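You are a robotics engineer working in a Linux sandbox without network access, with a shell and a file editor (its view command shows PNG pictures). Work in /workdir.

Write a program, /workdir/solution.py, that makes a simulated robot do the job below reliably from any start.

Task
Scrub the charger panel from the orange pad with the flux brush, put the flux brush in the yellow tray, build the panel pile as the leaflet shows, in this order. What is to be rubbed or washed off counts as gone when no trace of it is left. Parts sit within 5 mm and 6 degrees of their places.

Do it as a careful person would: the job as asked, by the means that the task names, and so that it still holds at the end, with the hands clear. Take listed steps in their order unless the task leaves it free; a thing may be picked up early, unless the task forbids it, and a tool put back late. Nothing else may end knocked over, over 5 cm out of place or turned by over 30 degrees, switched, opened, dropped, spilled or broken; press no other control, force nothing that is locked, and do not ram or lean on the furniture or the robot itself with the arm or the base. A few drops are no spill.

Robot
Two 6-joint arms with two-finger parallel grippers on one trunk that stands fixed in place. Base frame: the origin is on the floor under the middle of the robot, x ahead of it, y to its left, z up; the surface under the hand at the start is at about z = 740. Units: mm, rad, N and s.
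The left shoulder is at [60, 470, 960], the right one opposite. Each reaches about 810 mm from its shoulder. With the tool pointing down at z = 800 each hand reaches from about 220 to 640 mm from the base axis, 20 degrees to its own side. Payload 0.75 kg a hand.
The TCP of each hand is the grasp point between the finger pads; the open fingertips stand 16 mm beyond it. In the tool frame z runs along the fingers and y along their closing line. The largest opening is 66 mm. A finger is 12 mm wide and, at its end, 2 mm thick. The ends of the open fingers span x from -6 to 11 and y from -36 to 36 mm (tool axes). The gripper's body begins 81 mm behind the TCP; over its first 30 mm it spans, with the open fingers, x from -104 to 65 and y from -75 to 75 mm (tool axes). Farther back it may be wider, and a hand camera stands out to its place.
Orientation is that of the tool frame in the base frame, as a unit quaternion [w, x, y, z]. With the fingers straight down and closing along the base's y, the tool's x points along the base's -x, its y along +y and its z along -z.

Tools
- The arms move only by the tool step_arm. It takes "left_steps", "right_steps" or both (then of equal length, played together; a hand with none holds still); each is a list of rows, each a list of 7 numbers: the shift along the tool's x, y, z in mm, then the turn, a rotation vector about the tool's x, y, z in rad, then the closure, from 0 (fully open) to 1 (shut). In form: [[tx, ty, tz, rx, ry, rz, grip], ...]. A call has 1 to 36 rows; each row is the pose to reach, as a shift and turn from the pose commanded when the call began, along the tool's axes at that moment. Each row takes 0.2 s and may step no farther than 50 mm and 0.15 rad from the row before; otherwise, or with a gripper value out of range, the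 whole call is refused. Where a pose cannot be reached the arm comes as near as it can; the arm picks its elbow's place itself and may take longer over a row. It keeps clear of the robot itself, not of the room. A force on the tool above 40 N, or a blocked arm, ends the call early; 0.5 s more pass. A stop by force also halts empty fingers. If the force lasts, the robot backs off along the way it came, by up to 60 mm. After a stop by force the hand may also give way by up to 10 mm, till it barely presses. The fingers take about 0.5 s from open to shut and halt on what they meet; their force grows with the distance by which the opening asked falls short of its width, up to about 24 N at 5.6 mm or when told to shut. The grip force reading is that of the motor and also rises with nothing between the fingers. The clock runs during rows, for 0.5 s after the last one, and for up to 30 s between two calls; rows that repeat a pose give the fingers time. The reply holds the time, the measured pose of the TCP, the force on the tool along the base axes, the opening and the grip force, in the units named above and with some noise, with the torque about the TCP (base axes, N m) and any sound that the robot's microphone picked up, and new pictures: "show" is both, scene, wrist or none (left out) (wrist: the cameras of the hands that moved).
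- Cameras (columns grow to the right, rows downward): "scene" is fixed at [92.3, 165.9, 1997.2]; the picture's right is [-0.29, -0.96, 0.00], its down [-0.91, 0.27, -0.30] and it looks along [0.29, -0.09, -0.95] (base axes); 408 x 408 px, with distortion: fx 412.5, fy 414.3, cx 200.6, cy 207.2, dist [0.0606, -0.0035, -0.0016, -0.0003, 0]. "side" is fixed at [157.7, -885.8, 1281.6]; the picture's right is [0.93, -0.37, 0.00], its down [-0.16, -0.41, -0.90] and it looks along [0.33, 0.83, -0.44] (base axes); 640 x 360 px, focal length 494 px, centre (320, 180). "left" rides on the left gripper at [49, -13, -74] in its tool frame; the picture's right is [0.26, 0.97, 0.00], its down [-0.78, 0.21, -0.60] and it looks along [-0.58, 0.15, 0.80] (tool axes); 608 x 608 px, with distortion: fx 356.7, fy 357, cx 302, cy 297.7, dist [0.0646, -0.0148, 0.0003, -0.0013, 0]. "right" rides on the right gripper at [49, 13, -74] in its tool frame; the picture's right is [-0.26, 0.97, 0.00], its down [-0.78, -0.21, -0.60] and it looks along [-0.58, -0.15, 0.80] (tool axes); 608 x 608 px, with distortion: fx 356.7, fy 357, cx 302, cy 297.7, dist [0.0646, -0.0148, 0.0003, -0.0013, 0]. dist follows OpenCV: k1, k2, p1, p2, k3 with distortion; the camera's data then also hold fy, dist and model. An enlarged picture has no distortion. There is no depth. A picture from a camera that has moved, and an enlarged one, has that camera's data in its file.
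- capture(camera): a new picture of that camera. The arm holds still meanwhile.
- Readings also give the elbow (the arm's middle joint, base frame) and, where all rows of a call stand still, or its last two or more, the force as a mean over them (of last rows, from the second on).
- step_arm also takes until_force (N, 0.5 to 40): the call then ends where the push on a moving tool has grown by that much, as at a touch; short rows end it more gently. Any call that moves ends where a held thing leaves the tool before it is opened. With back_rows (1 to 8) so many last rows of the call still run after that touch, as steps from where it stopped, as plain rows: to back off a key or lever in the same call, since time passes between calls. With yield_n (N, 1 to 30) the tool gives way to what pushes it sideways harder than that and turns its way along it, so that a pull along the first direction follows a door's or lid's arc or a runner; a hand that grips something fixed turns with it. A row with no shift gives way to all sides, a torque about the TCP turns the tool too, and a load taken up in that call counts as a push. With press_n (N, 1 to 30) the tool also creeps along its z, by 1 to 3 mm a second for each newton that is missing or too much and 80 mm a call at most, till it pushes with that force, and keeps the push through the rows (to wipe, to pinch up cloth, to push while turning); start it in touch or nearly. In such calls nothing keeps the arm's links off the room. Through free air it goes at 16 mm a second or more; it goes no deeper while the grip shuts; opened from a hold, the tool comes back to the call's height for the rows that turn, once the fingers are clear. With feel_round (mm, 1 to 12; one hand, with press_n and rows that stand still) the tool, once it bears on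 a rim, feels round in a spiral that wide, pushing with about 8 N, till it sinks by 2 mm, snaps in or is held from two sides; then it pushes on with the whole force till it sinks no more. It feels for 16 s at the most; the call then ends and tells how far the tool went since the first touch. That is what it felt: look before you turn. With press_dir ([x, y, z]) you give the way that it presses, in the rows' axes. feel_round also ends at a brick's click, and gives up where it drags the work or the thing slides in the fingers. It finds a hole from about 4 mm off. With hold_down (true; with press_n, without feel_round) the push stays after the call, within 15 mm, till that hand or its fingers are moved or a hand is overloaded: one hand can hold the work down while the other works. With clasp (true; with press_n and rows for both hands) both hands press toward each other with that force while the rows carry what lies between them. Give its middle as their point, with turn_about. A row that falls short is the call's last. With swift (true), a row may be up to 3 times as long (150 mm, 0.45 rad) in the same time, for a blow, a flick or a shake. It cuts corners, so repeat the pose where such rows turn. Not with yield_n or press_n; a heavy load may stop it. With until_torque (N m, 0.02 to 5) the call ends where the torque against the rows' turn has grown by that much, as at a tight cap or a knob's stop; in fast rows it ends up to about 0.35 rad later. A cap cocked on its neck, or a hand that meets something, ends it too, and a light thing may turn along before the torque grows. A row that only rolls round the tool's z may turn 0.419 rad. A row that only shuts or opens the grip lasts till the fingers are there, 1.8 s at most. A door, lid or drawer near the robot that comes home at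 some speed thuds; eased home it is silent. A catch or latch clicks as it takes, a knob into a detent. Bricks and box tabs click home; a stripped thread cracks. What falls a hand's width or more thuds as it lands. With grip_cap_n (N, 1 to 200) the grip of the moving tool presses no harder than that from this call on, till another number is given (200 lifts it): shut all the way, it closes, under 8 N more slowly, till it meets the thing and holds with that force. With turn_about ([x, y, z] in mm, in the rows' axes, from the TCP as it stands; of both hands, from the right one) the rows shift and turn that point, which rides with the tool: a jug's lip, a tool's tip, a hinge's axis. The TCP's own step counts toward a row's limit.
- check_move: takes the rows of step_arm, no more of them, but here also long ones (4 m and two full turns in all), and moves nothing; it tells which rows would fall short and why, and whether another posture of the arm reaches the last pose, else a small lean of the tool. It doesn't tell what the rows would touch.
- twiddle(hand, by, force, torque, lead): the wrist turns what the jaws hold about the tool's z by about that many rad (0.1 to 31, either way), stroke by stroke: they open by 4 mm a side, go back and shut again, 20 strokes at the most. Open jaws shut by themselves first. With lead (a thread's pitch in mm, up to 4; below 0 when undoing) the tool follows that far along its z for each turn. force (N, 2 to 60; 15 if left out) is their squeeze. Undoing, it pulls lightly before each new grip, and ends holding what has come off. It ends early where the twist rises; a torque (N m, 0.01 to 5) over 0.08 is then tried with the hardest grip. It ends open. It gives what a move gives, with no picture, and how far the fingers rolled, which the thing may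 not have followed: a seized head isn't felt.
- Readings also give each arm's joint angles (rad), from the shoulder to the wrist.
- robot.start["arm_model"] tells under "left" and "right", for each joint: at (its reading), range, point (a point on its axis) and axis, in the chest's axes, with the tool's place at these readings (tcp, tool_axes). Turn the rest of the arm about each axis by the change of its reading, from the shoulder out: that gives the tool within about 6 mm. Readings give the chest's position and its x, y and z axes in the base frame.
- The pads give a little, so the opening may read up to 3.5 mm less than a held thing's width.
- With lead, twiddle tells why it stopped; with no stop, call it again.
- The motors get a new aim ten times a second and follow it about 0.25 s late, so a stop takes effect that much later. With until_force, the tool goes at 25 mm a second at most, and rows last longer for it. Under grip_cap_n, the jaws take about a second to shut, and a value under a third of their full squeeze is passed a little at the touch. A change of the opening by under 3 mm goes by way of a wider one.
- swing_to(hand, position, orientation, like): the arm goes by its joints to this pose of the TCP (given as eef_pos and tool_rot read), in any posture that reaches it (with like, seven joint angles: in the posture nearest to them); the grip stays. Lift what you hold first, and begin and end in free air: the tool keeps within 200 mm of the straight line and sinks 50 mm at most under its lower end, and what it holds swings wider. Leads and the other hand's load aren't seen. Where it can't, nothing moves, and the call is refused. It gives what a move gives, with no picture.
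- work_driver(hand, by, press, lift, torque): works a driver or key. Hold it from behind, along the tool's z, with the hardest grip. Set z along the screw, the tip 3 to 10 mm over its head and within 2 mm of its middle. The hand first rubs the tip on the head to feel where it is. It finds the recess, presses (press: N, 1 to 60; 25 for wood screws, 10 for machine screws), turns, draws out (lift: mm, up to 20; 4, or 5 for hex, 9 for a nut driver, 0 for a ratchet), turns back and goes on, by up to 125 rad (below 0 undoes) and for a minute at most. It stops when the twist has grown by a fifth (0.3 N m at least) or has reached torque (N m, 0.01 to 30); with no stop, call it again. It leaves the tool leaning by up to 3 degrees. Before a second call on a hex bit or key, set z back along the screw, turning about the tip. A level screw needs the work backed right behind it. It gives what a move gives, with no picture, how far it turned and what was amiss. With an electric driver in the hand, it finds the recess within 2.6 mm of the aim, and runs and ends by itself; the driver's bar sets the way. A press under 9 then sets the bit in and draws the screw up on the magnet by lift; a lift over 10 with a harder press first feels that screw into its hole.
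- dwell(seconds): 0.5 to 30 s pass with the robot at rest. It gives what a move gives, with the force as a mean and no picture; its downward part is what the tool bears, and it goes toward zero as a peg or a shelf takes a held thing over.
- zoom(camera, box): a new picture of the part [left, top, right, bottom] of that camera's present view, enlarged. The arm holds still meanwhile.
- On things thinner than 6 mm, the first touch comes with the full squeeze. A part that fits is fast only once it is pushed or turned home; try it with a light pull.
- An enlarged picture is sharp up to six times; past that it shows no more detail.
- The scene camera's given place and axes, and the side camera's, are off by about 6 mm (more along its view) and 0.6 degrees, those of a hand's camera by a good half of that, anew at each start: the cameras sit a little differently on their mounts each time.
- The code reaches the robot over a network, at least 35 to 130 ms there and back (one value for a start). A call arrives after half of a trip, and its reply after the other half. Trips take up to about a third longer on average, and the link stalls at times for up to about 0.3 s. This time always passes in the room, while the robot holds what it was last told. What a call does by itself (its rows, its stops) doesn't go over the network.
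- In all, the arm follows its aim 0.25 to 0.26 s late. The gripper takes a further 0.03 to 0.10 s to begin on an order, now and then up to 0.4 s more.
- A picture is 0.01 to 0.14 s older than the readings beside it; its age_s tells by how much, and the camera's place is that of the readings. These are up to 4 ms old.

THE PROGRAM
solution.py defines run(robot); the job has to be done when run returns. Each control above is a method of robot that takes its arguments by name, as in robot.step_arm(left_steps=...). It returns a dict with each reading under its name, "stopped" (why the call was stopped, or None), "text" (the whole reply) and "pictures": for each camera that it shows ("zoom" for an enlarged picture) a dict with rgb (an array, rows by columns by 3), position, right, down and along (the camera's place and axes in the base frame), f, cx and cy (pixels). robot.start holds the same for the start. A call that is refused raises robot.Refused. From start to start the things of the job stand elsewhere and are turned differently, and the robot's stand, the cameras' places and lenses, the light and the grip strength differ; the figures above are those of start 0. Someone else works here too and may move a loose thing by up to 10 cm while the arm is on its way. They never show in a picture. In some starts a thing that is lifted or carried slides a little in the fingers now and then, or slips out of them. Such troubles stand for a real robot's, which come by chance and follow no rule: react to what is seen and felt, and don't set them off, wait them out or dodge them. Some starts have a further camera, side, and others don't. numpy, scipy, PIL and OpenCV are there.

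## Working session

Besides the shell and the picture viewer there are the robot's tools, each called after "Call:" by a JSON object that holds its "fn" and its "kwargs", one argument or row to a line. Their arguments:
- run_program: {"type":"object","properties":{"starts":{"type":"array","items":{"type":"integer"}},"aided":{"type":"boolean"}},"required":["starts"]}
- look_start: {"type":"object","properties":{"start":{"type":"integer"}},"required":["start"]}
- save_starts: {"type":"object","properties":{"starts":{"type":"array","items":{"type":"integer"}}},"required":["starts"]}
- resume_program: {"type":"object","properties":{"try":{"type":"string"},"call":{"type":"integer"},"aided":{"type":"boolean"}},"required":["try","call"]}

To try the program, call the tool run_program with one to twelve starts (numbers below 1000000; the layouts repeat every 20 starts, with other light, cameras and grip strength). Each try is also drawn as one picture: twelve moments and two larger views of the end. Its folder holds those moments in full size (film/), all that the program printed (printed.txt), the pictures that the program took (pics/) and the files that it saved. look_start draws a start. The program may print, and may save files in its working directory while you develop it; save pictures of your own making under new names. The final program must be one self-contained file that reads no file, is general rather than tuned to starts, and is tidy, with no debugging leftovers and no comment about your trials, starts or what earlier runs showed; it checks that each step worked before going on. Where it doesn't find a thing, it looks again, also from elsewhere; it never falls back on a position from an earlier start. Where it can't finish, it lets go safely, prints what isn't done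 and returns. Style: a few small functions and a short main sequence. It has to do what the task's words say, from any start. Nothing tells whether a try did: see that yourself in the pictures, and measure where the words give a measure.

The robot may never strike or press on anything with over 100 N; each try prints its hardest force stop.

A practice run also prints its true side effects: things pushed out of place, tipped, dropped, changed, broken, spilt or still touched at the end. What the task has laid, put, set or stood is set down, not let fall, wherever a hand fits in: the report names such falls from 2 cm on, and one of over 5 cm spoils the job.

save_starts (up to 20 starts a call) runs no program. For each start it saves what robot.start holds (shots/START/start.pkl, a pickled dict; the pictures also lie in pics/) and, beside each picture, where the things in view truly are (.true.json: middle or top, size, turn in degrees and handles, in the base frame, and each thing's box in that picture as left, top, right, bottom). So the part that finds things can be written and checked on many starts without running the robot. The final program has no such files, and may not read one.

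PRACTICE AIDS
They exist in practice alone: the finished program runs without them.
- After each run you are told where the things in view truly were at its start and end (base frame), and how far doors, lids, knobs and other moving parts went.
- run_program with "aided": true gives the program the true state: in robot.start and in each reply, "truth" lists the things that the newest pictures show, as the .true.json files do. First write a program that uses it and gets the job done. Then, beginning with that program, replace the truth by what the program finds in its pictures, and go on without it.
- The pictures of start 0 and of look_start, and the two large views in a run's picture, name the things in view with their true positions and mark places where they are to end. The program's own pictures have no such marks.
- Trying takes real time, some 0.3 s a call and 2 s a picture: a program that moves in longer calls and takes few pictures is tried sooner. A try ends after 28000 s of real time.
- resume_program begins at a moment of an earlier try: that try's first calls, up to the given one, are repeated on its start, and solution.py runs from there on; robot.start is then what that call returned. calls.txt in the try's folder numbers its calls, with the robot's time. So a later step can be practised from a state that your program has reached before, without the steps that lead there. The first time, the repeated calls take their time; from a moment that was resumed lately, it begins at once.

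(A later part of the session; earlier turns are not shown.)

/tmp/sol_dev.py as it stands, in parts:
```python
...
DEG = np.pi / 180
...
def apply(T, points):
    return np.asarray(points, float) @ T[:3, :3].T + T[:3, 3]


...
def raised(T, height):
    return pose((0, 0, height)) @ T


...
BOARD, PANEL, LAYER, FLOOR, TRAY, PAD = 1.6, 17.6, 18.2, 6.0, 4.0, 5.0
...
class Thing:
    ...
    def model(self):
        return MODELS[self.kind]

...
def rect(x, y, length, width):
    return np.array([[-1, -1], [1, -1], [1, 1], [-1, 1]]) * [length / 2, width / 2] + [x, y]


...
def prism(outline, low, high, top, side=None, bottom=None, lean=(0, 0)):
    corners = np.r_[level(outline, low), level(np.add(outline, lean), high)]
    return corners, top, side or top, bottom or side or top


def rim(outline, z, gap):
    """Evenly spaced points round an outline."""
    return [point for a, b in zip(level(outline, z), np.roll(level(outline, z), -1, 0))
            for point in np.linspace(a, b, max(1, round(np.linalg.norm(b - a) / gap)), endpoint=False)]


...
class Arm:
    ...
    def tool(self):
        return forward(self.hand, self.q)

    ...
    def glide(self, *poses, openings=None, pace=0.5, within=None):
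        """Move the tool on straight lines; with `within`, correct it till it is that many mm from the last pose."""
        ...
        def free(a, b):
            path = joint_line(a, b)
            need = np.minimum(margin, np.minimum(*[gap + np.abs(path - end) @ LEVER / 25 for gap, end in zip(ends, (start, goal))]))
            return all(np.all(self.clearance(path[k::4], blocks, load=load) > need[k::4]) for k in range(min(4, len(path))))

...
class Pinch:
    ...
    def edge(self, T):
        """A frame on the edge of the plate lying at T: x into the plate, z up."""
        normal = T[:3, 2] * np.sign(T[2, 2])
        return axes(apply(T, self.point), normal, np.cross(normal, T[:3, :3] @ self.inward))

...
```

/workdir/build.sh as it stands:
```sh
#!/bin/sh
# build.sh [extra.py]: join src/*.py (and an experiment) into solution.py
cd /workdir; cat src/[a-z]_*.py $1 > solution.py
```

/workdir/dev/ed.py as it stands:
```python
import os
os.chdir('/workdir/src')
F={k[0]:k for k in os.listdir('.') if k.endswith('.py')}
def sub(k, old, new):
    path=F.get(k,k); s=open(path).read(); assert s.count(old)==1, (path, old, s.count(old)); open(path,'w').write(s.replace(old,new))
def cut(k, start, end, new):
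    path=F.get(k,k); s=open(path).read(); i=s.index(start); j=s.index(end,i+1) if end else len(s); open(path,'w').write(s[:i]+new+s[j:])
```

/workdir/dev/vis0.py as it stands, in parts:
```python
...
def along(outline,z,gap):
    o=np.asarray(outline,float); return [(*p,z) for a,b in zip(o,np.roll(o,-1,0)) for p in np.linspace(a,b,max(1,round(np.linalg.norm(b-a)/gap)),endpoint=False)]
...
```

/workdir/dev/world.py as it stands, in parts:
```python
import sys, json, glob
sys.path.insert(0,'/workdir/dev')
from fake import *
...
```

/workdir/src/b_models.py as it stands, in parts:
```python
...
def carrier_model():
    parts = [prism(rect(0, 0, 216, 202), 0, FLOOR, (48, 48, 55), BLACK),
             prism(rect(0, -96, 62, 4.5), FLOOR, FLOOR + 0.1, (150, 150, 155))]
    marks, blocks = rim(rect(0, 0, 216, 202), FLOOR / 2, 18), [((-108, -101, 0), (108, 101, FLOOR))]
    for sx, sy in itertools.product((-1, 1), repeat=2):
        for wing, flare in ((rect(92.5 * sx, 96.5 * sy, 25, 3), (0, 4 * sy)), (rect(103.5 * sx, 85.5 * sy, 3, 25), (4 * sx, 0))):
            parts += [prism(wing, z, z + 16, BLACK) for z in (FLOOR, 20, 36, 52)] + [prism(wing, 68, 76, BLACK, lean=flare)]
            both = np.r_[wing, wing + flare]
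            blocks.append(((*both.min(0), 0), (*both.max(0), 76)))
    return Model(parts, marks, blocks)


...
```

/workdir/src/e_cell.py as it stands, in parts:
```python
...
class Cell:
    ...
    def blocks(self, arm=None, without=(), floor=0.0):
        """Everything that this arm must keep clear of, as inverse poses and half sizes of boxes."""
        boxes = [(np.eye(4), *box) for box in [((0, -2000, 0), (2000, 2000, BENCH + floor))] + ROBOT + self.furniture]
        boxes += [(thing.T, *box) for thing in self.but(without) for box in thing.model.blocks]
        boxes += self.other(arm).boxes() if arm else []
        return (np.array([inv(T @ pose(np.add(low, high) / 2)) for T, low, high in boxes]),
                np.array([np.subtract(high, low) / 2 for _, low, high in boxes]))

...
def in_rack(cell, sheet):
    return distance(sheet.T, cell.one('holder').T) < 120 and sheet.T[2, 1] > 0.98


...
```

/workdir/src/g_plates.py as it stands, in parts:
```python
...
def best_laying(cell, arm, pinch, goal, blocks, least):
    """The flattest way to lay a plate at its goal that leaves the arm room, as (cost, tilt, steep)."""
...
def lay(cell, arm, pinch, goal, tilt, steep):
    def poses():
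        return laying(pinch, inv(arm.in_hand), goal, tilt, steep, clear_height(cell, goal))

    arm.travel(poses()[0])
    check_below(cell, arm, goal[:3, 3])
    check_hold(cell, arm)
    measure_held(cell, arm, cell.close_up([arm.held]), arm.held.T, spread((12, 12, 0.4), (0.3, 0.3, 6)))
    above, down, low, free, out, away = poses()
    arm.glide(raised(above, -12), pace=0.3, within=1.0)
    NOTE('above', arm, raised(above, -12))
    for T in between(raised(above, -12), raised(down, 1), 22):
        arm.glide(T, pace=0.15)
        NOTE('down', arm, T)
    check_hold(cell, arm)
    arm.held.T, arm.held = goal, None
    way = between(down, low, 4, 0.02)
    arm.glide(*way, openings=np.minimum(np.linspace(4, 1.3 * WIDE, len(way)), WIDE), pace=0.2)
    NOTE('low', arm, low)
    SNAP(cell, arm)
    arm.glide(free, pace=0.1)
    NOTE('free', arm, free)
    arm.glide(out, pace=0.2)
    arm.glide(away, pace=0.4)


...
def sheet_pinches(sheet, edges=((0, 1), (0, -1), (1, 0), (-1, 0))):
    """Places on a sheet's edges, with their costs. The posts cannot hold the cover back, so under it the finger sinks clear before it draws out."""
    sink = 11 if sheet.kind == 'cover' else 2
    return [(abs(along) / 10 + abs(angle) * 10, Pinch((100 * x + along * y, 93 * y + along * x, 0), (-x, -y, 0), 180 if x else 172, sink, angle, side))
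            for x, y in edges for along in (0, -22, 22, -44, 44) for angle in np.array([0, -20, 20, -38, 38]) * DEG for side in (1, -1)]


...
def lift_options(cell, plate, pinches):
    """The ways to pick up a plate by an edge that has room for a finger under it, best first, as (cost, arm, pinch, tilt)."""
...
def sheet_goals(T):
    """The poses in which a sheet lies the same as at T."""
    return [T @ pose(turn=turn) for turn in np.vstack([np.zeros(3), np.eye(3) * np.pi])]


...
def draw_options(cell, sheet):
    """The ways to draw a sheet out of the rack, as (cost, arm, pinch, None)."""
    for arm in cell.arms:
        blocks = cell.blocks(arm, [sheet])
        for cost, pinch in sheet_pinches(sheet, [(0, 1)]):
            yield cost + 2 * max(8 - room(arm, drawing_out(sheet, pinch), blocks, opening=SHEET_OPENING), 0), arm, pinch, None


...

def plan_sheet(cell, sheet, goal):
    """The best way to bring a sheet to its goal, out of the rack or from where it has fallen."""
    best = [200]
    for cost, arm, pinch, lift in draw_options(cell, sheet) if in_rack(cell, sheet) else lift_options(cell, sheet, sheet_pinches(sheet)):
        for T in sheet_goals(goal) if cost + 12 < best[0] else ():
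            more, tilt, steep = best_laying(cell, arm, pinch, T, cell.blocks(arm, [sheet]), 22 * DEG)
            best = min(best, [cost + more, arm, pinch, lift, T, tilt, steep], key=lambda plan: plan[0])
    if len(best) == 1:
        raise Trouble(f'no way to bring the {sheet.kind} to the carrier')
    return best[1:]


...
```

View /tmp/m.png

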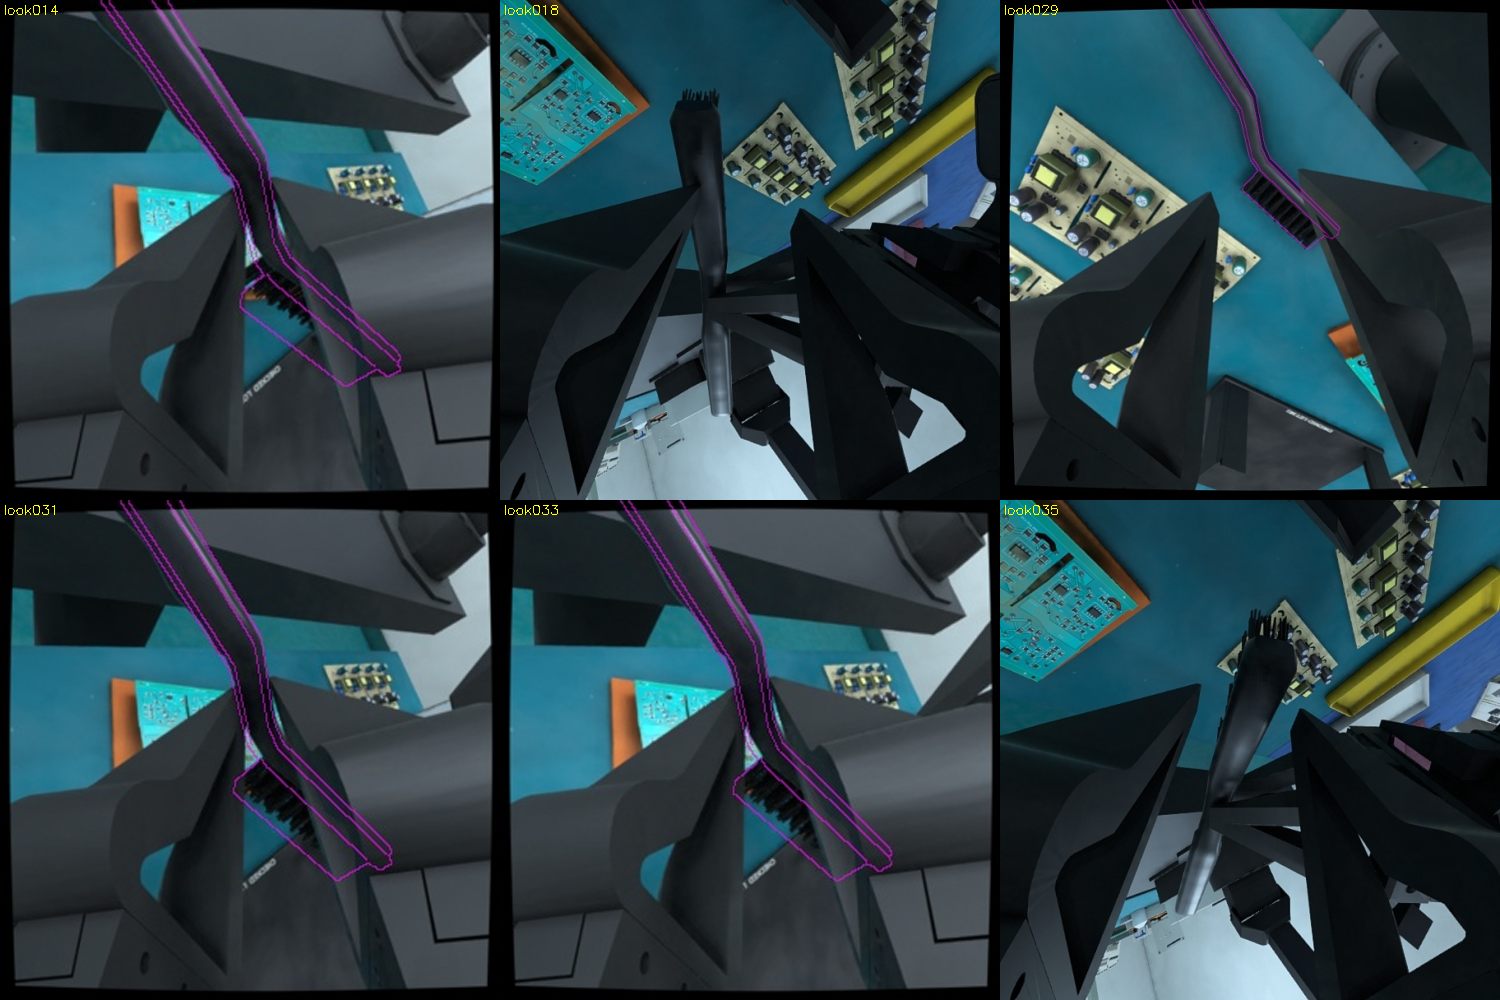

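```bash
cd /workdir && python - <<'EOF'
import sys; sys.path.insert(0,'/workdir/dev')
from ed import *
sub('b',"prism(rect(0, 0, 216, 202), 0, FLOOR","prism(rect(0, 0, 218, 204), 0, FLOOR")
sub('b',"rim(rect(0, 0, 216, 202), FLOOR / 2, 18), [((-108, -101, 0), (108, 101, FLOOR))]","rim(rect(0, 0, 218, 204), FLOOR / 2, 18), [((-109, -102, 0), (109, 102, FLOOR))]")
sub('g',"for along in (0, -22, 22, -44, 44)","for along in (-10, 10, -30, 30, -50, 50)")
sub('g','''def plan_sheet(cell, sheet, goal):''','''def snag_cost(cell, pinch, goal):
    """A cost for a lower finger that comes down near a tall part of the panels under the sheet, which it would drag along."""
    tall = np.vstack([apply(panel.T, [mark for mark in panel.model.marks if mark[2] > 12]) for panel in cell.pile[-2:]])
    return 4 * max(0, 19 - np.linalg.norm((tall - apply(pinch.edge(goal), (10, 0, 0)))[:, :2], axis=1).min())


def plan_sheet(cell, sheet, goal):''')
sub('g',"best = min(best, [cost + more, arm,","best = min(best, [cost + more + snag_cost(cell, pinch, T), arm,")
sub('g','''    arm.glide(out, pace=0.2)
    arm.glide(away, pace=0.4)''','''    held_up = arm.tool[2, 3] - free[2, 3]
    arm.glide(raised(out, held_up * (held_up > 4.5)), pace=0.2)
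    arm.glide(away, pace=0.4)''')
EOF
cat dev/t10.py; sed -n 1,60p dev/world.py
```

```text
from world import *
import time
def dry(n):
    c=world(n); t0=time.time(); out=[]
    S.SAY=lambda *a: None
    def fake_move(cell,thing,arm,hold,T):
        inside=distance(T,c.one('carrier').T)<130
        out.append(f"{arm.hand[0].upper()}{hold.cost:.0f}"+(f"h{hiding_costs(c,thing,T)[c.arms.index(arm),[h is hold for h in holds(thing)].index(True)]}" if inside else f'hop({T[0,3]:.0f},{T[1,3]:.0f},{yaw_of(T)/DEG:.0f})')); thing.T=T
    def fake_turn(cell,pn,arm,pinch,lift,T,tilt,steep):
        pn.T=T; out.append(f"FLIP{arm.hand[0].upper()}({pinch.point[0]:.0f},{pinch.point[1]:.0f})->({T[0,3]:.0f},{T[1,3]:.0f},{yaw_of(T)/DEG:.0f})")
    def fake_sheet(cell,s,goal):
        arm,pinch,_,T,tilt,steep=plan_sheet(c,s,goal); out.append(f"<{arm.hand[0]} x{pinch.point[0]} a{pinch.angle/DEG:.0f} {tilt/DEG:.0f},{steep/DEG:.0f}>"); s.T=goal
    S.move=fake_move; S.turn_over=fake_turn; S.move_sheet=fake_sheet; S.look_into_carrier=lambda c:None
    c.one('brush').T=tray_places(c,True)[0]
    try:
        for _ in range(3): add_panels(c); add_sheet(c)
    except Trouble as e: out.append(str(e).upper())
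    print(n,' '.join(out),f'{time.time()-t0:.0f}s',flush=True)
for n in sys.argv[1:]: dry(int(n))
import sys, json, glob
sys.path.insert(0,'/workdir/dev')
from fake import *
class Still:
    class Refused(Exception): pass
    def __init__(s,n):
        s.start=pickle.load(open(f'/workdir/shots/{n}/start.pkl','rb'))
def set_q(cell,arm,q):
    cell.reply[f'{arm.hand}_joint angles']=np.insert(q-arm.errors[:6],2,0); arm.sent=q
def world(n):
    r=Still(n); cell=Cell(r); cell.reply=dict(r.start)
    for a in cell.arms: set_q(cell,a,PARKED)
    seen=[]
    for f in glob.glob(f'/workdir/shots/{n}/pics/*.true.json'):
        for t in json.load(open(f))['things']:
            if 'centre' in t and not any(u['name']==t['name'] and u['centre']==t['centre'] for u in seen): seen.append(t)
    def T(t,z=BENCH): return flat(*t['centre'][:2],t['yaw']*DEG,z)
    for t in seen:
        nm=t['name']
        if nm=='charger panel': cell.things.append(Thing('panel',T(t) if t['tilt']<90 else T(t)@raised(PARTS_DOWN,PAD)))
        if nm=='panel carrier': cell.things.append(Thing('carrier',T(t)))
        if nm=='flux brush': cell.things.append(Thing('brush',T(t)@ON_ITS_SIDE))
        if nm=='yellow tray': cell.things.append(Thing('tray',T(t)))
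        if nm=='orange pad': cell.things.append(Thing('pad',T(t)))
        if nm=='leaflet': cell.things.append(Thing('leaflet',T(t)@LEANING))
        if nm=='cardboard cover': cell.things+=place(RACK,flat(*t['centre'][:2],(t['yaw']-90)*DEG)@pose((40,0,0)))
    if not cell.all('pad'):
        p=[t for t in cell.all('panel') if t.T[2,2]<0][0]; cell.things.append(Thing('pad',flat(*p.T[:2,3],yaw_of(p.T))))
    middle=np.mean([t.T[:2,3] for t in cell.all('panel','carrier')],axis=0)
    if not cell.all('tray'): cell.things.append(Thing('tray',flat(middle[0]+60,middle[1]-470,-90*DEG)))
    if not cell.all('leaflet'): cell.things.append(Thing('leaflet',flat(middle[0]+275,middle[1]-60,-90*DEG)@LEANING))
    cell.scene_view=lambda points: View.of(cell.scene,camera_pose(cell.scene))
    find_furniture(cell)
    cell.area = cv2.convexHull(np.float32(np.vstack([apply(t.T, t.shell())[:, :2] for t in cell.but(cell.all('leaflet'))])))
    return cell
if __name__=='__main__':
    for n in range(20):
        c=world(n)
        print(n,' '.join(f"{t.kind[:2]}{'v' if t.kind=='panel' and t.T[2,2]<0 else ''}({t.T[0,3]:.0f},{t.T[1,3]:.0f},{yaw_of(t.T)/DEG:.0f})" for k in ('carrier','panel','brush','holder') for t in c.all(k)))
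```

```bash
cd /workdir && sed -i 's|a{pinch.angle/DEG:.0f} {tilt/DEG:.0f},{steep/DEG:.0f}>|a{pinch.angle/DEG:.0f} {tilt/DEG:.0f},{steep/DEG:.0f} s{snag_cost(c,pinch,T):.0f}>|' dev/t10.py && ./build.sh dev/debug.py && cd dev && (python t10.py 0 1 2 3 4 5 6 7 8 9 > /tmp/a.txt & python t10.py 10 11 12 13 14 15 16 17 18 19 > /tmp/b.txt; wait); cat /tmp/a.txt /tmp/b.txt | cut -c1-260
```

```text
bench end 517.0243669192362 95.0
0 L18h0 L10h0 <l x-10 a0 20,34 s0> L18h0 R14h0 <l x-10 a0 15,22 s0> R2hop(420,-150,180) L18hop(390,240,-90) L14h0 FLIPL(-8,-43)->(389,37,-87) L7h0 <l x10 a0 10,22 s0> 90s
1 L18h0 L10h2 <l x-10 a0 20,28 s0> L14h0 R2hop(420,-150,-150) L14h0 <l x-10 a0 15,22 s0> R6hop(450,-150,-120) L22h0 FLIPL(-8,-43)->(370,33,-92) L7h0 <l x10 a0 10,22 s0> 119s
2 L6h0 L3h0 <l x10 a0 20,28 s0> L6h0 R14h0 <l x-10 a0 15,22 s0> R22h0 FLIPR(-80,32)->(286,70,92) L3h0 <l x-10 a0 15,22 s0> 15s
3 R14h0 R3h0 <l x-50 a0 20,28 s0> L2hop(390,120,-90) R14h0 L2hop(390,120,-60) R6h0 <l x-10 a20 15,22 s0> L10hop(390,120,-60) R14h0 FLIPR(-8,-43)->(385,-81,-94) R3h0 <l x-10 a20 10,22 s0> 69s
4 R3h0 R3h0 <l x-10 a0 25,37 s0> L3h0 L3h0 <l x-10 a0 20,28 s0> L6h0 FLIPR(-80,32)->(270,-180,180) R3h0 <l x-10 a0 15,22 s0> 25s
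5 L6h0 L3h0 <l x-10 a0 20,28 s0> L6h0 R18h0 <l x-10 a0 15,22 s0> R30h0 FLIPL(80,-32)->(290,104,77) L3h0 <l x30 a0 10,22 s0> 15s
6 L6h0 L18h0 <l x-10 a0 25,31 s14> R2hop(420,-150,30) R18h0 R3hop(390,-180,60) L22h0 <l x-10 a0 20,22 s14> L3hop(420,210,0) L7h0 FLIPR(-80,32)->(389,27,85) L18h0 <l x-10 a0 15,22 s14> 96s
7 R18h0 L10h0 <l x-10 a0 20,34 s0> R14h0 L10h0 <l x-10 a0 15,22 s0> L18h0 FLIPR(32,-43)->(388,-10,-90) R6h0 <l x-10 a0 10,22 s0> 9s
8 L7h3 L6h0 <l x-10 a0 20,28 s0> L7h2 L18h0 <l x-10 a0 15,22 s0> R6hop(390,-90,-90) L7h1 FLIPL(80,-32)->(332,99,97) L6h0 <l x10 a0 10,22 s0> 15s
9 R10h1 L6h1 <l x-10 a0 20,28 s0> L14h0 R11h0 <l x-10 a0 15,22 s0> L22h0 FLIPL(80,-32)->(300,2,76) R6h3 <l x-50 a0 10,22 s0> 13s
bench end 524.1522120763302 86.00000000000006
10 L10h0 L11h0 <l x10 a0 20,28 s0> L10h2 R14h0 <l x-10 a0 15,22 s0> R2hop(360,-150,180) L14h0 FLIPL(80,-32)->(350,14,93) L6h0 <l x-10 a0 10,22 s0> 17s
11 R14h0 R3hop(420,-270,0) R6h2 <l x-10 a20 25,37 s0> R18h0 L2hop(420,120,-60) R10h2 <l x-10 a20 20,22 s0> L6hop(420,120,-60) R14h0 FLIPR(-8,-43)->(396,-87,-96) R6h3 <l x-10 a20 15,22 s0> 72s
12 L6h0 L3h0 <l x-10 a0 20,28 s0> L10h0 L6h0 <l x-10 a0 15,22 s0> R6hop(360,-30,180) L6h0 FLIPL(80,-32)->(346,132,-99) L3h0 <l x-10 a0 10,22 s0> 16s
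13 R7h0 L3h3 <l x-10 a0 20,28 s0> R7h0 L6h0 <l x-10 a0 15,22 s0> L10h0 FLIPR(-80,32)->(276,-27,88) R6h0 <l x-10 a0 15,22 s0> 16s
14 L6h0 R14h0 <l x10 a0 20,28 s14> L6h0 R10h0 <l x10 a0 15,22 s14> L2hop(360,180,150) L6h0 FLIPL(80,-32)->(323,3,91) R10h5 <l x10 a0 10,22 s14> 26s
15 L6h0 L2h0 <l x-10 a0 20,34 s0> L18h0 L3h0 <l x-10 a0 15,22 s0> R3hop(270,-90,-90) L6h0 FLIPL(80,-32)->(305,105,88) L2h0 <l x10 a0 15,22 s0> 19s
16 R18h0 L3h0 <l x-30 a0 15,22 s0> R18h0 L3h0 <l x-10 a0 10,22 s0> L10h7 FLIPL(80,-32)->(321,56,90) L3h0 <l x-10 a0 10,22 s0> 12s
17 L3h0 L2h0 <l x-10 a0 20,28 s0> L3h0 R18h0 <l x-10 a0 15,22 s0> R22h0 FLIPR(-80,32)->(297,93,100) L2h0 <l x-50 a0 10,22 s0> 16s
18 L14h0 L10h0 <l x-10 a0 20,34 s0> L10h0 R18h0 <l x-10 a0 15,22 s0> R3hop(390,-150,-150) L14h0 FLIPL(32,-43)->(364,26,-106) L6h0 <l x30 a0 10,22 s0> 17s
19 R3h3 R2h0 <l x-10 a0 25,31 s0> R6h0 L7h0 <l x-10 a0 25,25 s0> L14h0 FLIPR(-80,32)->(288,-60,90) R2h0 <l x-10 a0 20,22 s0> 18s
```

```bash
cd /workdir && python - <<'EOF'
import sys; sys.path.insert(0,'/workdir/dev')
from ed import *
sub('g',"for along in (-10, 10, -30, 30, -50, 50)","for along in (-5, 5, -10, 10, -30, 30, -50, 50)")
cut('g','''    for cost, arm, pinch, lift in draw_options(cell, sheet) if in_rack''','''    if len(best) == 1:''','''    options = draw_options(cell, sheet) if in_rack(cell, sheet) else lift_options(cell, sheet, sheet_pinches(sheet))
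    for (cost, arm, pinch, lift), T in itertools.product(options, sheet_goals(goal)):
        cost += snag_cost(cell, pinch, T)
        if cost + 12 < best[0]:
            more, tilt, steep = best_laying(cell, arm, pinch, T, cell.blocks(arm, [sheet]), 22 * DEG)
            best = min(best, [cost + more, arm, pinch, lift, T, tilt, steep], key=lambda plan: plan[0])
''')
EOF
grep -n -A16 "^def plan_sheet" src/g_plates.py; ./build.sh dev/debug.py && cd dev && (python t10.py 14 5 9 16 17 19 > /tmp/a.txt & python t10.py 6 4 18 > /tmp/b.txt; wait); cat /tmp/a.txt /tmp/b.txt | cut -c1-260
```

```text
194:def plan_sheet(cell, sheet, goal):
195-    """The best way to bring a sheet to its goal, out of the rack or from where it has fallen."""
196-    best = [200]
197-    options = draw_options(cell, sheet) if in_rack(cell, sheet) else lift_options(cell, sheet, sheet_pinches(sheet))
198-    for (cost, arm, pinch, lift), T in itertools.product(options, sheet_goals(goal)):
199-        cost += snag_cost(cell, pinch, T)
200-        if cost + 12 < best[0]:
201-            more, tilt, steep = best_laying(cell, arm, pinch, T, cell.blocks(arm, [sheet]), 22 * DEG)
202-            best = min(best, [cost + more, arm, pinch, lift, T, tilt, steep], key=lambda plan: plan[0])
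203-    if len(best) == 1:
204-        raise Trouble(f'no way to bring the {sheet.kind} to the carrier')
205-    return best[1:]
206-
207-
208-def move_sheet(cell, sheet, goal):
209-    arm, pinch, lift, goal, tilt, steep = plan_sheet(cell, sheet, goal)
210-    SAY(arm.hand, pinch, lift, tilt / DEG, steep / DEG)
bench end 509.05481860981706 85.0
14 L6h0 R14h0 <l x5 a0 20,28 s0> L6h0 R10h0 <l x5 a0 15,22 s0> L2hop(360,180,150) L6h0 FLIPL(80,-32)->(323,3,91) R10h5 <l x5 a0 10,22 s0> 21s
5 L6h0 L3h0 <l x-10 a0 20,28 s0> L6h0 R18h0 <l x-10 a0 15,22 s0> R30h0 FLIPL(80,-32)->(290,104,77) L3h0 <l x30 a0 10,22 s0> 13s
9 R10h1 L6h1 <l x-10 a0 20,28 s0> L14h0 R11h0 <l x-10 a0 15,22 s0> L22h0 FLIPL(80,-32)->(300,2,76) R6h3 <l x-50 a0 10,22 s0> 13s
16 R18h0 L3h0 <l x-30 a0 15,22 s0> R18h0 L3h0 <l x-10 a0 10,22 s0> L10h7 FLIPL(80,-32)->(321,56,90) L3h0 <l x-10 a0 10,22 s0> 13s
17 L3h0 L2h0 <l x-10 a0 20,28 s0> L3h0 R18h0 <l x-10 a0 15,22 s0> R22h0 FLIPR(-80,32)->(297,93,100) L2h0 <l x-50 a0 10,22 s0> 16s
19 R3h3 R2h0 <l x-10 a0 25,31 s0> R6h0 L7h0 <l x-10 a0 25,25 s0> L14h0 FLIPR(-80,32)->(288,-60,90) R2h0 <l x-10 a0 20,22 s0> 17s
bench end 519.0060921937443 87.99999999999994
6 L6h0 L18h0 <l x-5 a0 25,31 s0> R2hop(420,-150,30) R18h0 R3hop(390,-180,60) L22h0 <l x-5 a0 20,22 s0> L3hop(420,210,0) L7h0 FLIPR(-80,32)->(389,27,85) L18h0 <l x-5 a0 15,22 s0> 88s
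4 R3h0 R3h0 <l x-10 a0 25,37 s0> L3h0 L3h0 <l x-10 a0 20,28 s0> L6h0 FLIPR(-80,32)->(270,-180,180) R3h0 <l x-10 a0 15,22 s0> 22s
18 L14h0 L10h0 <l x-10 a0 20,34 s0> L10h0 R18h0 <l x-10 a0 15,22 s0> R3hop(390,-150,-150) L14h0 FLIPL(32,-43)->(364,26,-106) L6h0 <l x30 a0 10,22 s0> 17s
```

```bash
cd /workdir && cat >> dev/debug.py <<'EOF'
import builtins
def print(*a,**k):
    with open('debug.txt','a') as f: builtins.print(*a,file=f)
    if a and str(a[0]).startswith(('Trouble','Not done','The ')): builtins.print(*a)
EOF
cat > dev/sum.sh <<'EOF'
#!/bin/sh
# sum.sh RUN: short digest of each try
for d in /workdir/runs/$1_start*; do cp $d/debug.txt $d/printed.txt; echo "== $(basename $d)"
grep -h -E "^haze" $d/debug.txt | tr '\n' ';'; echo
grep -h -E "^free" $d/debug.txt | sed 's/.*off \(\[[^]]*\]\).*/\1/' | tr '\n' ' '; echo
grep -h -E "^next" $d/debug.txt | awk '{printf "%s ", $2}'; echo; done
EOF
chmod +x dev/sum.sh; cp -r src keep/src_050; ./build.sh dev/debug.py
```

```text
(no output)
```

Call:
{"fn": "run_program", "kwargs": {
  "starts": [85,86,74,71,62,64,70,72]
}}

```text
start 85: the program ran to its end; ended at 844 s after 475 calls; force stops 0; side effects: none; picture: runs/050_start85/film.png
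truly, at the start (base frame, mm): flux brush middle [257.0, -167.0, 747.0], turned 90.0 degrees; charger panel middle [290.0, 104.0, 754.0], turned 79.0 degrees; yellow tray top [465.0, -352.0, 744.0], turned -88.0 degrees; panel carrier middle [500.0, 104.0, 778.0], turned -93.0 degrees; charger panel middle [374.0, -134.0, 749.0], turned -100.0 degrees; charger panel middle [525.0, -119.0, 749.0], turned -101.0 degrees; separator sheet middle [503.0, 449.0, 838.0], turned 4.0 degrees; charger panel middle [279.0, 440.0, 749.0], turned -85.0 degrees; charger panel middle [415.0, 331.0, 749.0], turned -92.0 degrees; separator sheet middle [500.0, 489.0, 838.0], turned 4.0 degrees; charger panel middle [541.0, 324.0, 749.0], turned -93.0 degrees; cardboard cover middle [497.0, 533.0, 838.0], turned 4.0 degrees; orange pad middle [290.0, 104.0, 742.0], turned -103.0 degrees; yellow tray middle [465.0, -352.0, 750.0], turned -88.0 degrees; sheet holder middle [500.0, 493.0, 762.0], turned -86.0 degrees
truly, at the end (base frame, mm): flux brush middle [466.0, -353.0, 751.0], turned -180.0 degrees; charger panel middle [455.0, 106.0, 796.0], turned -93.0 degrees; yellow tray top [465.0, -352.0, 744.0], turned -88.0 degrees; panel carrier middle [500.0, 104.0, 778.0], turned -93.0 degrees; charger panel middle [548.0, 100.0, 796.0], turned -93.0 degrees; charger panel middle [453.0, 107.0, 775.0], turned -93.0 degrees; separator sheet middle [498.0, 104.0, 765.0], turned -93.0 degrees; charger panel middle [544.0, 102.0, 755.0], turned -93.0 degrees; charger panel middle [453.0, 107.0, 755.0], turned -93.0 degrees; separator sheet middle [498.0, 104.0, 785.0], turned -93.0 degrees; charger panel middle [545.0, 100.0, 775.0], turned -93.0 degrees; cardboard cover middle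 [498.0, 103.0, 807.0], turned -93.0 degrees
truly, parts that move: bottom third small parts cabinet drawer slides from 0 (shut) to 125 (open) mm: 0 at the start, 0 to 0 on the way, 0 at the end; bottom left small parts cabinet drawer slides from 0 (shut) to 125 (open) mm: 0 at the start, 0 to 0 on the way, 0 at the end; bottom right small parts cabinet drawer slides from 0 (shut) to 125 (open) mm: 0 at the start, 0 to 0 on the way, 0 at the end
Trouble: the left arm stopped: stopped in row 8 (left hand): the held thing left the tool; the commanded pose is now the measured one.
The panel is scrubbed, the brush lies in the tray and the pile is built.

start 86: the program ran to its end; ended at 1246 s after 679 calls; force stops 0; side effects: none; picture: runs/050_start86/film.png
truly, at the start (base frame, mm): flux brush middle [357.0, -217.0, 747.0], turned 90.0 degrees; charger panel middle [389.0, 27.0, 754.0], turned 87.0 degrees; yellow tray top [496.0, -392.0, 744.0], turned -93.0 degrees; panel carrier middle [589.0, 41.0, 778.0], turned 104.0 degrees; charger panel middle [460.0, -189.0, 749.0], turned -82.0 degrees; charger panel middle [645.0, -213.0, 749.0], turned -79.0 degrees; separator sheet middle [473.0, 387.0, 838.0], turned 1.0 degrees; charger panel middle [375.0, 223.0, 749.0], turned -92.0 degrees; charger panel middle [509.0, 273.0, 749.0], turned -94.0 degrees; separator sheet middle [472.0, 427.0, 838.0], turned 1.0 degrees; charger panel middle [637.0, 277.0, 749.0], turned -94.0 degrees; cardboard cover middle [471.0, 471.0, 838.0], turned 1.0 degrees; orange pad middle [389.0, 27.0, 742.0], turned -95.0 degrees; yellow tray middle [496.0, -392.0, 750.0], turned -93.0 degrees; sheet holder middle [472.0, 431.0, 762.0], turned -89.0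 degrees
truly, at the end (base frame, mm): flux brush middle [498.0, -392.0, 751.0], turned 175.0 degrees; charger panel middle [617.0, 64.0, 796.0], turned 104.0 degrees; yellow tray top [496.0, -392.0, 744.0], turned -93.0 degrees; panel carrier middle [573.0, 52.0, 778.0], turned 104.0 degrees; charger panel middle [527.0, 43.0, 775.0], turned 104.0 degrees; charger panel middle [618.0, 62.0, 775.0], turned 103.0 degrees; separator sheet middle [573.0, 52.0, 765.0], turned -77.0 degrees; charger panel middle [616.0, 63.0, 755.0], turned 104.0 degrees; charger panel middle [529.0, 39.0, 755.0], turned 105.0 degrees; separator sheet middle [572.0, 52.0, 785.0], turned -76.0 degrees; charger panel middle [529.0, 42.0, 796.0], turned 104.0 degrees; cardboard cover middle [572.0, 52.0, 807.0], turned -76.0 degrees
truly, parts that move: bottom left small parts cabinet drawer slides from 0 (shut) to 125 (open) mm: 0 at the start, 0 to 0 on the way, 0 at the end; bottom right small parts cabinet drawer slides from 0 (shut) to 125 (open) mm: 0 at the start, 0 to 0 on the way, 0 at the end; bottom third small parts cabinet drawer slides from 0 (shut) to 125 (open) mm: 0 at the start, 0 to 0 on the way, 0 at the end
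Trouble: the panel is not where it was.
The panel is scrubbed, the brush lies in the tray and the pile is built.

start 74: the program ran to its end; ended at 935 s after 550 calls; force stops 0; side effects: none; picture: runs/050_start74/film.png
truly, at the start (base frame, mm): flux brush middle [303.0, -201.0, 747.0], turned 92.0 degrees; charger panel middle [323.0, 3.0, 754.0], turned 93.0 degrees; yellow tray top [482.0, -370.0, 744.0], turned -97.0 degrees; panel carrier middle [555.0, 28.0, 778.0], turned 0.0 degrees; charger panel middle [444.0, -196.0, 749.0], turned -87.0 degrees; charger panel middle [600.0, -195.0, 749.0], turned -17.0 degrees; separator sheet middle [583.0, 381.0, 838.0], turned 3.0 degrees; charger panel middle [323.0, 253.0, 749.0], turned -100.0 degrees; charger panel middle [446.0, 242.0, 749.0], turned -89.0 degrees; separator sheet middle [581.0, 421.0, 838.0], turned 3.0 degrees; charger panel middle [590.0, 239.0, 749.0], turned -179.0 degrees; cardboard cover middle [578.0, 464.0, 838.0], turned 3.0 degrees; orange pad middle [323.0, 3.0, 742.0], turned -89.0 degrees
truly, at the end (base frame, mm): flux brush middle [484.0, -370.0, 751.0], turned 172.0 degrees; charger panel middle [556.0, -18.0, 796.0], turned 0.0 degrees; yellow tray top [482.0, -370.0, 744.0], turned -97.0 degrees; panel carrier middle [555.0, 28.0, 778.0], turned 0.0 degrees; charger panel middle [554.0, -17.0, 755.0], turned 0.0 degrees; charger panel middle [555.0, -17.0, 775.0], turned 0.0 degrees; separator sheet middle [556.0, 29.0, 765.0], turned 1.0 degrees; charger panel middle [554.0, 75.0, 775.0], turned 0.0 degrees; charger panel middle [556.0, 72.0, 755.0], turned 0.0 degrees; separator sheet middle [555.0, 28.0, 785.0], turned 1.0 degrees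; charger panel middle [556.0, 74.0, 796.0], turned 0.0 degrees; cardboard cover middle [556.0, 29.0, 807.0], turned 0.0 degrees
truly, parts that move: bottom right small parts cabinet drawer slides from 0 (shut) to 125 (open) mm: 0 at the start, 0 to 0 on the way, 0 at the end; bottom third small parts cabinet drawer slides from 0 (shut) to 125 (open) mm: 0 at the start, 0 to 0 on the way, 0 at the end; bottom left small parts cabinet drawer slides from 0 (shut) to 125 (open) mm: 0 at the start, 0 to 0 on the way, 0 at the end; bottom second small parts cabinet drawer slides from 0 (shut) to 125 (open) mm: 0 at the start, 0 to 0 on the way, 0 at the end
The panel is scrubbed, the brush lies in the tray and the pile is built.

start 71: the program ran to its end; ended at 1119 s after 584 calls; force stops 0; side effects: none; picture: runs/050_start71/film.png
truly, at the start (base frame, mm): flux brush middle [366.0, -367.0, 747.0], turned 94.0 degrees; charger panel middle [396.0, -87.0, 754.0], turned 86.0 degrees; yellow tray top [600.0, -484.0, 744.0], turned -100.0 degrees; panel carrier middle [592.0, -63.0, 778.0], turned -83.0 degrees; charger panel middle [511.0, -290.0, 749.0], turned -104.0 degrees; charger panel middle [638.0, -312.0, 749.0], turned 94.0 degrees; separator sheet middle [600.0, 292.0, 838.0], turned 4.0 degrees; charger panel middle [382.0, 155.0, 749.0], turned -83.0 degrees; charger panel middle [503.0, 163.0, 749.0], turned -93.0 degrees; separator sheet middle [597.0, 332.0, 838.0], turned 4.0 degrees; charger panel middle [622.0, 163.0, 749.0], turned -100.0 degrees; cardboard cover middle [594.0, 375.0, 838.0], turned 4.0 degrees; orange pad middle [396.0, -87.0, 742.0], turned -96.0 degrees; sheet holder middle [597.0, 335.0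, 762.0], turned -86.0 degrees; yellow tray middle [600.0, -484.0, 750.0], turned -100.0 degrees
truly, at the end (base frame, mm): flux brush middle [607.0, -490.0, 751.0], turned 164.0 degrees; charger panel middle [549.0, -67.0, 796.0], turned -83.0 degrees; yellow tray top [600.0, -484.0, 744.0], turned -100.0 degrees; panel carrier middle [592.0, -63.0, 778.0], turned -83.0 degrees; charger panel middle [639.0, -58.0, 755.0], turned -85.0 degrees; charger panel middle [638.0, -59.0, 796.0], turned -84.0 degrees; separator sheet middle [593.0, -63.0, 765.0], turned -84.0 degrees; charger panel middle [547.0, -68.0, 755.0], turned -84.0 degrees; charger panel middle [548.0, -68.0, 775.0], turned -84.0 degrees; separator sheet middle [593.0, -62.0, 785.0], turned -84.0 degrees; charger panel middle [639.0, -57.0, 775.0], turned -84.0 degrees; cardboard cover middle [592.0, -64.0, 807.0], turned -84.0 degrees
truly, parts that move: bottom third small parts cabinet drawer slides from 0 (shut) to 125 (open) mm: 0 at the start, 0 to 0 on the way, 0 at the end; bottom second small parts cabinet drawer slides from 0 (shut) to 125 (open) mm: 0 at the start, 0 to 0 on the way, 0 at the end; bottom right small parts cabinet drawer slides from 0 (shut) to 125 (open) mm: 0 at the start, 0 to 0 on the way, 0 at the end; bottom left small parts cabinet drawer slides from 0 (shut) to 125 (open) mm: 0 at the start, 0 to 0 on the way, 0 at the end
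The panel is scrubbed, the brush lies in the tray and the pile is built.

start 62: the program ran to its end; ended at 781 s after 448 calls; force stops 0; side effects: none; picture: runs/050_start62/film.png
truly, at the start (base frame, mm): flux brush middle [251.0, -192.0, 747.0], turned 90.0 degrees; charger panel middle [286.0, 70.0, 754.0], turned 94.0 degrees; yellow tray top [493.0, -335.0, 744.0], turned -90.0 degrees; panel carrier middle [480.0, 93.0, 778.0], turned -96.0 degrees; charger panel middle [390.0, -156.0, 749.0], turned -88.0 degrees; charger panel middle [563.0, -167.0, 749.0], turned -85.0 degrees; separator sheet middle [547.0, 447.0, 838.0], turned 5.0 degrees; charger panel middle [275.0, 306.0, 749.0], turned -102.0 degrees; charger panel middle [419.0, 322.0, 749.0], turned -104.0 degrees; separator sheet middle [544.0, 487.0, 838.0], turned 5.0 degrees; charger panel middle [565.0, 318.0, 749.0], turned -82.0 degrees; cardboard cover middle [540.0, 530.0, 838.0], turned 5.0 degrees; orange pad middle [286.0, 70.0, 742.0], turned -88.0 degrees; yellow tray middle [493.0, -335.0, 750.0], turned -90.0 degrees
truly, at the end (base frame, mm): flux brush middle [495.0, -335.0, 751.0], turned 178.0 degrees; charger panel middle [435.0, 99.0, 796.0], turned -96.0 degrees; yellow tray top [493.0, -335.0, 744.0], turned -90.0 degrees; panel carrier middle [480.0, 93.0, 778.0], turned -96.0 degrees; charger panel middle [432.0, 97.0, 775.0], turned -96.0 degrees; charger panel middle [526.0, 89.0, 796.0], turned -96.0 degrees; separator sheet middle [479.0, 94.0, 765.0], turned -96.0 degrees; charger panel middle [527.0, 89.0, 755.0], turned -95.0 degrees; charger panel middle [525.0, 89.0, 775.0], turned -96.0 degrees; separator sheet middle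 [480.0, 93.0, 785.0], turned -96.0 degrees; charger panel middle [435.0, 97.0, 755.0], turned -96.0 degrees; cardboard cover middle [478.0, 94.0, 807.0], turned -96.0 degrees
truly, parts that move: bottom left small parts cabinet drawer slides from 0 (shut) to 125 (open) mm: 0 at the start, 0 to 0 on the way, 0 at the end; bottom right small parts cabinet drawer slides from 0 (shut) to 125 (open) mm: 0 at the start, 0 to 0 on the way, 0 at the end; bottom third small parts cabinet drawer slides from 0 (shut) to 125 (open) mm: 0 at the start, 0 to 0 on the way, 0 at the end; third right small parts cabinet drawer slides from 0 (shut) to 125 (open) mm: 0 at the start, 0 to 0 on the way, 0 at the end; bottom second small parts cabinet drawer slides from 0 (shut) to 125 (open) mm: 0 at the start, 0 to 0 on the way, 0 at the end
The panel is scrubbed, the brush lies in the tray and the pile is built.

start 64: the program ran to its end; ended at 890 s after 488 calls; force stops 0; side effects: none; picture: runs/050_start64/film.png
truly, at the start (base frame, mm): flux brush middle [226.0, -330.0, 747.0], turned 79.0 degrees; charger panel middle [233.0, 0.0, 754.0], turned 92.0 degrees; yellow tray top [492.0, -427.0, 744.0], turned -102.0 degrees; panel carrier middle [418.0, 0.0, 778.0], turned -87.0 degrees; charger panel middle [347.0, -233.0, 749.0], turned -90.0 degrees; charger panel middle [470.0, -229.0, 749.0], turned -85.0 degrees; separator sheet middle [323.0, 336.0, 838.0], turned 7.0 degrees; charger panel middle [249.0, 193.0, 749.0], turned -92.0 degrees; charger panel middle [353.0, 215.0, 749.0], turned -89.0 degrees; separator sheet middle [318.0, 375.0, 838.0], turned 7.0 degrees; charger panel middle [599.0, 207.0, 749.0], turned -168.0 degrees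; cardboard cover middle [312.0, 418.0, 838.0], turned 7.0 degrees; orange pad middle [233.0, 0.0, 742.0], turned -90.0 degrees; yellow tray middle [492.0, -427.0, 750.0], turned -102.0 degrees; bottom right small parts cabinet drawer middle [765.0, -295.0, 1079.0], slid to 0.0 (shut 0.0, open 125.0); bottom third small parts cabinet drawer middle [765.0, -198.0, 1079.0], slid to 0.0 (shut 0.0, open 125.0)
truly, at the end (base frame, mm): flux brush middle [494.0, -430.0, 751.0], turned 167.0 degrees; charger panel middle [373.0, -1.0, 796.0], turned -86.0 degrees; yellow tray top [492.0, -427.0, 744.0], turned -102.0 degrees; panel carrier middle [418.0, 0.0, 778.0], turned -87.0 degrees; charger panel middle [375.0, -2.0, 755.0], turned -87.0 degrees; charger panel middle [466.0, 2.0, 755.0], turned -87.0 degrees; separator sheet middle [418.0, 1.0, 765.0], turned -87.0 degrees; charger panel middle [374.0, -2.0, 775.0], turned -87.0 degrees; charger panel middle [464.0, 3.0, 775.0], turned -87.0 degrees; separator sheet middle [418.0, -1.0, 785.0], turned -87.0 degrees; charger panel middle [463.0, 1.0, 796.0], turned -87.0 degrees; cardboard cover middle [417.0, -1.0, 807.0], turned -87.0 degrees; sheet holder middle [318.0, 379.0, 762.0], turned -83.0 degrees
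truly, parts that move: bottom right small parts cabinet drawer slides from 0 (shut) to 125 (open) mm: 0 at the start, 0 to 0 on the way, 0 at the end; bottom third small parts cabinet drawer slides from 0 (shut) to 125 (open) mm: 0 at the start, 0 to 0 on the way, 0 at the end; third right small parts cabinet drawer slides from 0 (shut) to 125 (open) mm: 0 at the start, 0 to 0 on the way, 0 at the end; bottom left small parts cabinet drawer slides from 0 (shut) to 125 (open) mm: 0 at the start, 0 to 0 on the way, 0 at the end; third left small parts cabinet drawer slides from 0 (shut) to 125 (open) mm: 0 at the start, 0 to 0 on the way, 0 at the end; bottom second small parts cabinet drawer slides from 0 (shut) to 125 (open) mm: 0 at the start, 0 to 0 on the way, 0 at the end
Trouble: the panel is not where it was.
The panel is scrubbed, the brush lies in the tray and the pile is built.

start 70: the program ran to its end; ended at 915 s after 521 calls; force stops 0; side effects: none; picture: runs/050_start70/film.png
truly, at the start (base frame, mm): flux brush middle [302.0, -222.0, 747.0], turned 89.0 degrees; charger panel middle [350.0, 14.0, 754.0], turned 95.0 degrees; yellow tray top [483.0, -381.0, 744.0], turned -103.0 degrees; panel carrier middle [540.0, 40.0, 778.0], turned -101.0 degrees; charger panel middle [428.0, -200.0, 749.0], turned -87.0 degrees; charger panel middle [573.0, -193.0, 749.0], turned 71.0 degrees; separator sheet middle [409.0, 395.0, 838.0], turned -5.0 degrees; charger panel middle [327.0, 242.0, 749.0], turned -97.0 degrees; charger panel middle [446.0, 280.0, 749.0], turned -86.0 degrees; separator sheet middle [413.0, 435.0, 838.0], turned -5.0 degrees; charger panel middle [597.0, 302.0, 749.0], turned 82.0 degrees; cardboard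 cover middle [417.0, 478.0, 838.0], turned -5.0 degrees; orange pad middle [350.0, 14.0, 742.0], turned -87.0 degrees; sheet holder middle [413.0, 438.0, 762.0], turned -95.0 degrees; yellow tray middle [483.0, -381.0, 750.0], turned -103.0 degrees
truly, at the end (base frame, mm): flux brush middle [485.0, -381.0, 751.0], turned 164.0 degrees; charger panel middle [496.0, 46.0, 796.0], turned -101.0 degrees; yellow tray top [483.0, -381.0, 744.0], turned -103.0 degrees; panel carrier middle [540.0, 40.0, 778.0], turned -101.0 degrees; charger panel middle [496.0, 49.0, 775.0], turned -101.0 degrees; charger panel middle [587.0, 32.0, 796.0], turned -101.0 degrees; separator sheet middle [539.0, 39.0, 765.0], turned 79.0 degrees; charger panel middle [586.0, 29.0, 775.0], turned -102.0 degrees; charger panel middle [583.0, 31.0, 755.0], turned -101.0 degrees; separator sheet middle [539.0, 42.0, 785.0], turned -101.0 degrees; charger panel middle [493.0, 49.0, 755.0], turned -101.0 degrees; cardboard cover middle [539.0, 40.0, 807.0], turned -101.0 degrees
truly, parts that move: bottom left small parts cabinet drawer slides from 0 (shut) to 125 (open) mm: 0 at the start, 0 to 0 on the way, 0 at the end; bottom right small parts cabinet drawer slides from 0 (shut) to 125 (open) mm: 0 at the start, 0 to 0 on the way, 0 at the end; bottom second small parts cabinet drawer slides from 0 (shut) to 125 (open) mm: 0 at the start, 0 to 0 on the way, 0 at the end; third left small parts cabinet drawer slides from 0 (shut) to 125 (open) mm: 0 at the start, 0 to 0 on the way, 0 at the end
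Trouble: the panel is not where it was.
The panel is scrubbed, the brush lies in the tray and the pile is built.

start 72: the program ran to its end; ended at 1047 s after 614 calls; force stops 0; side effects: none; picture: runs/050_start72/film.png
truly, at the start (base frame, mm): flux brush middle [322.0, -85.0, 747.0], turned 90.0 degrees; charger panel middle [346.0, 132.0, 754.0], turned 83.0 degrees; yellow tray top [596.0, -299.0, 744.0], turned -88.0 degrees; panel carrier middle [548.0, 140.0, 778.0], turned -83.0 degrees; charger panel middle [418.0, -103.0, 749.0], turned -94.0 degrees; charger panel middle [594.0, -130.0, 749.0], turned 41.0 degrees; separator sheet middle [549.0, 484.0, 838.0], turned -3.0 degrees; charger panel middle [340.0, 416.0, 749.0], turned -96.0 degrees; charger panel middle [453.0, 365.0, 749.0], turned -89.0 degrees; separator sheet middle [551.0, 524.0, 838.0], turned -3.0 degrees; charger panel middle [599.0, 372.0, 749.0], turned -85.0 degrees; cardboard cover middle [553.0, 568.0, 838.0], turned -3.0 degrees; orange pad middle [346.0, 132.0, 742.0], turned -99.0 degrees; sheet holder middle [551.0, 528.0, 762.0], turned -93.0 degrees; yellow tray middle [596.0, -299.0, 750.0], turned -88.0 degrees
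truly, at the end (base frame, mm): flux brush middle [598.0, -298.0, 751.0], turned 180.0 degrees; charger panel middle [503.0, 135.0, 796.0], turned -83.0 degrees; yellow tray top [596.0, -299.0, 744.0], turned -88.0 degrees; panel carrier middle [548.0, 140.0, 778.0], turned -83.0 degrees; charger panel middle [504.0, 134.0, 775.0], turned -83.0 degrees; charger panel middle [593.0, 147.0, 796.0], turned -83.0 degrees; separator sheet middle [549.0, 139.0, 765.0], turned -83.0 degrees; charger panel middle [503.0, 134.0, 755.0], turned -83.0 degrees; charger panel middle [595.0, 145.0, 755.0], turned -83.0 degrees; separator sheet middle [546.0, 141.0, 785.0], turned -83.0 degrees; charger panel middle [594.0, 146.0, 775.0], turned -83.0 degrees; cardboard cover middle [546.0, 141.0, 807.0], turned 97.0 degrees
truly, parts that move: bottom left small parts cabinet drawer slides from 0 (shut) to 125 (open) mm: 0 at the start, 0 to 0 on the way, 0 at the end; bottom right small parts cabinet drawer slides from 0 (shut) to 125 (open) mm: 0 at the start, 0 to 0 on the way, 0 at the end; third right small parts cabinet drawer slides from 0 (shut) to 125 (open) mm: 0 at the start, 0 to 0 on the way, 0 at the end; bottom second small parts cabinet drawer slides from 0 (shut) to 125 (open) mm: 0 at the start, 0 to 0 on the way, 0 at the end
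Trouble: the fingers missed the brush.
The panel is scrubbed, the brush lies in the tray and the pile is built.
```

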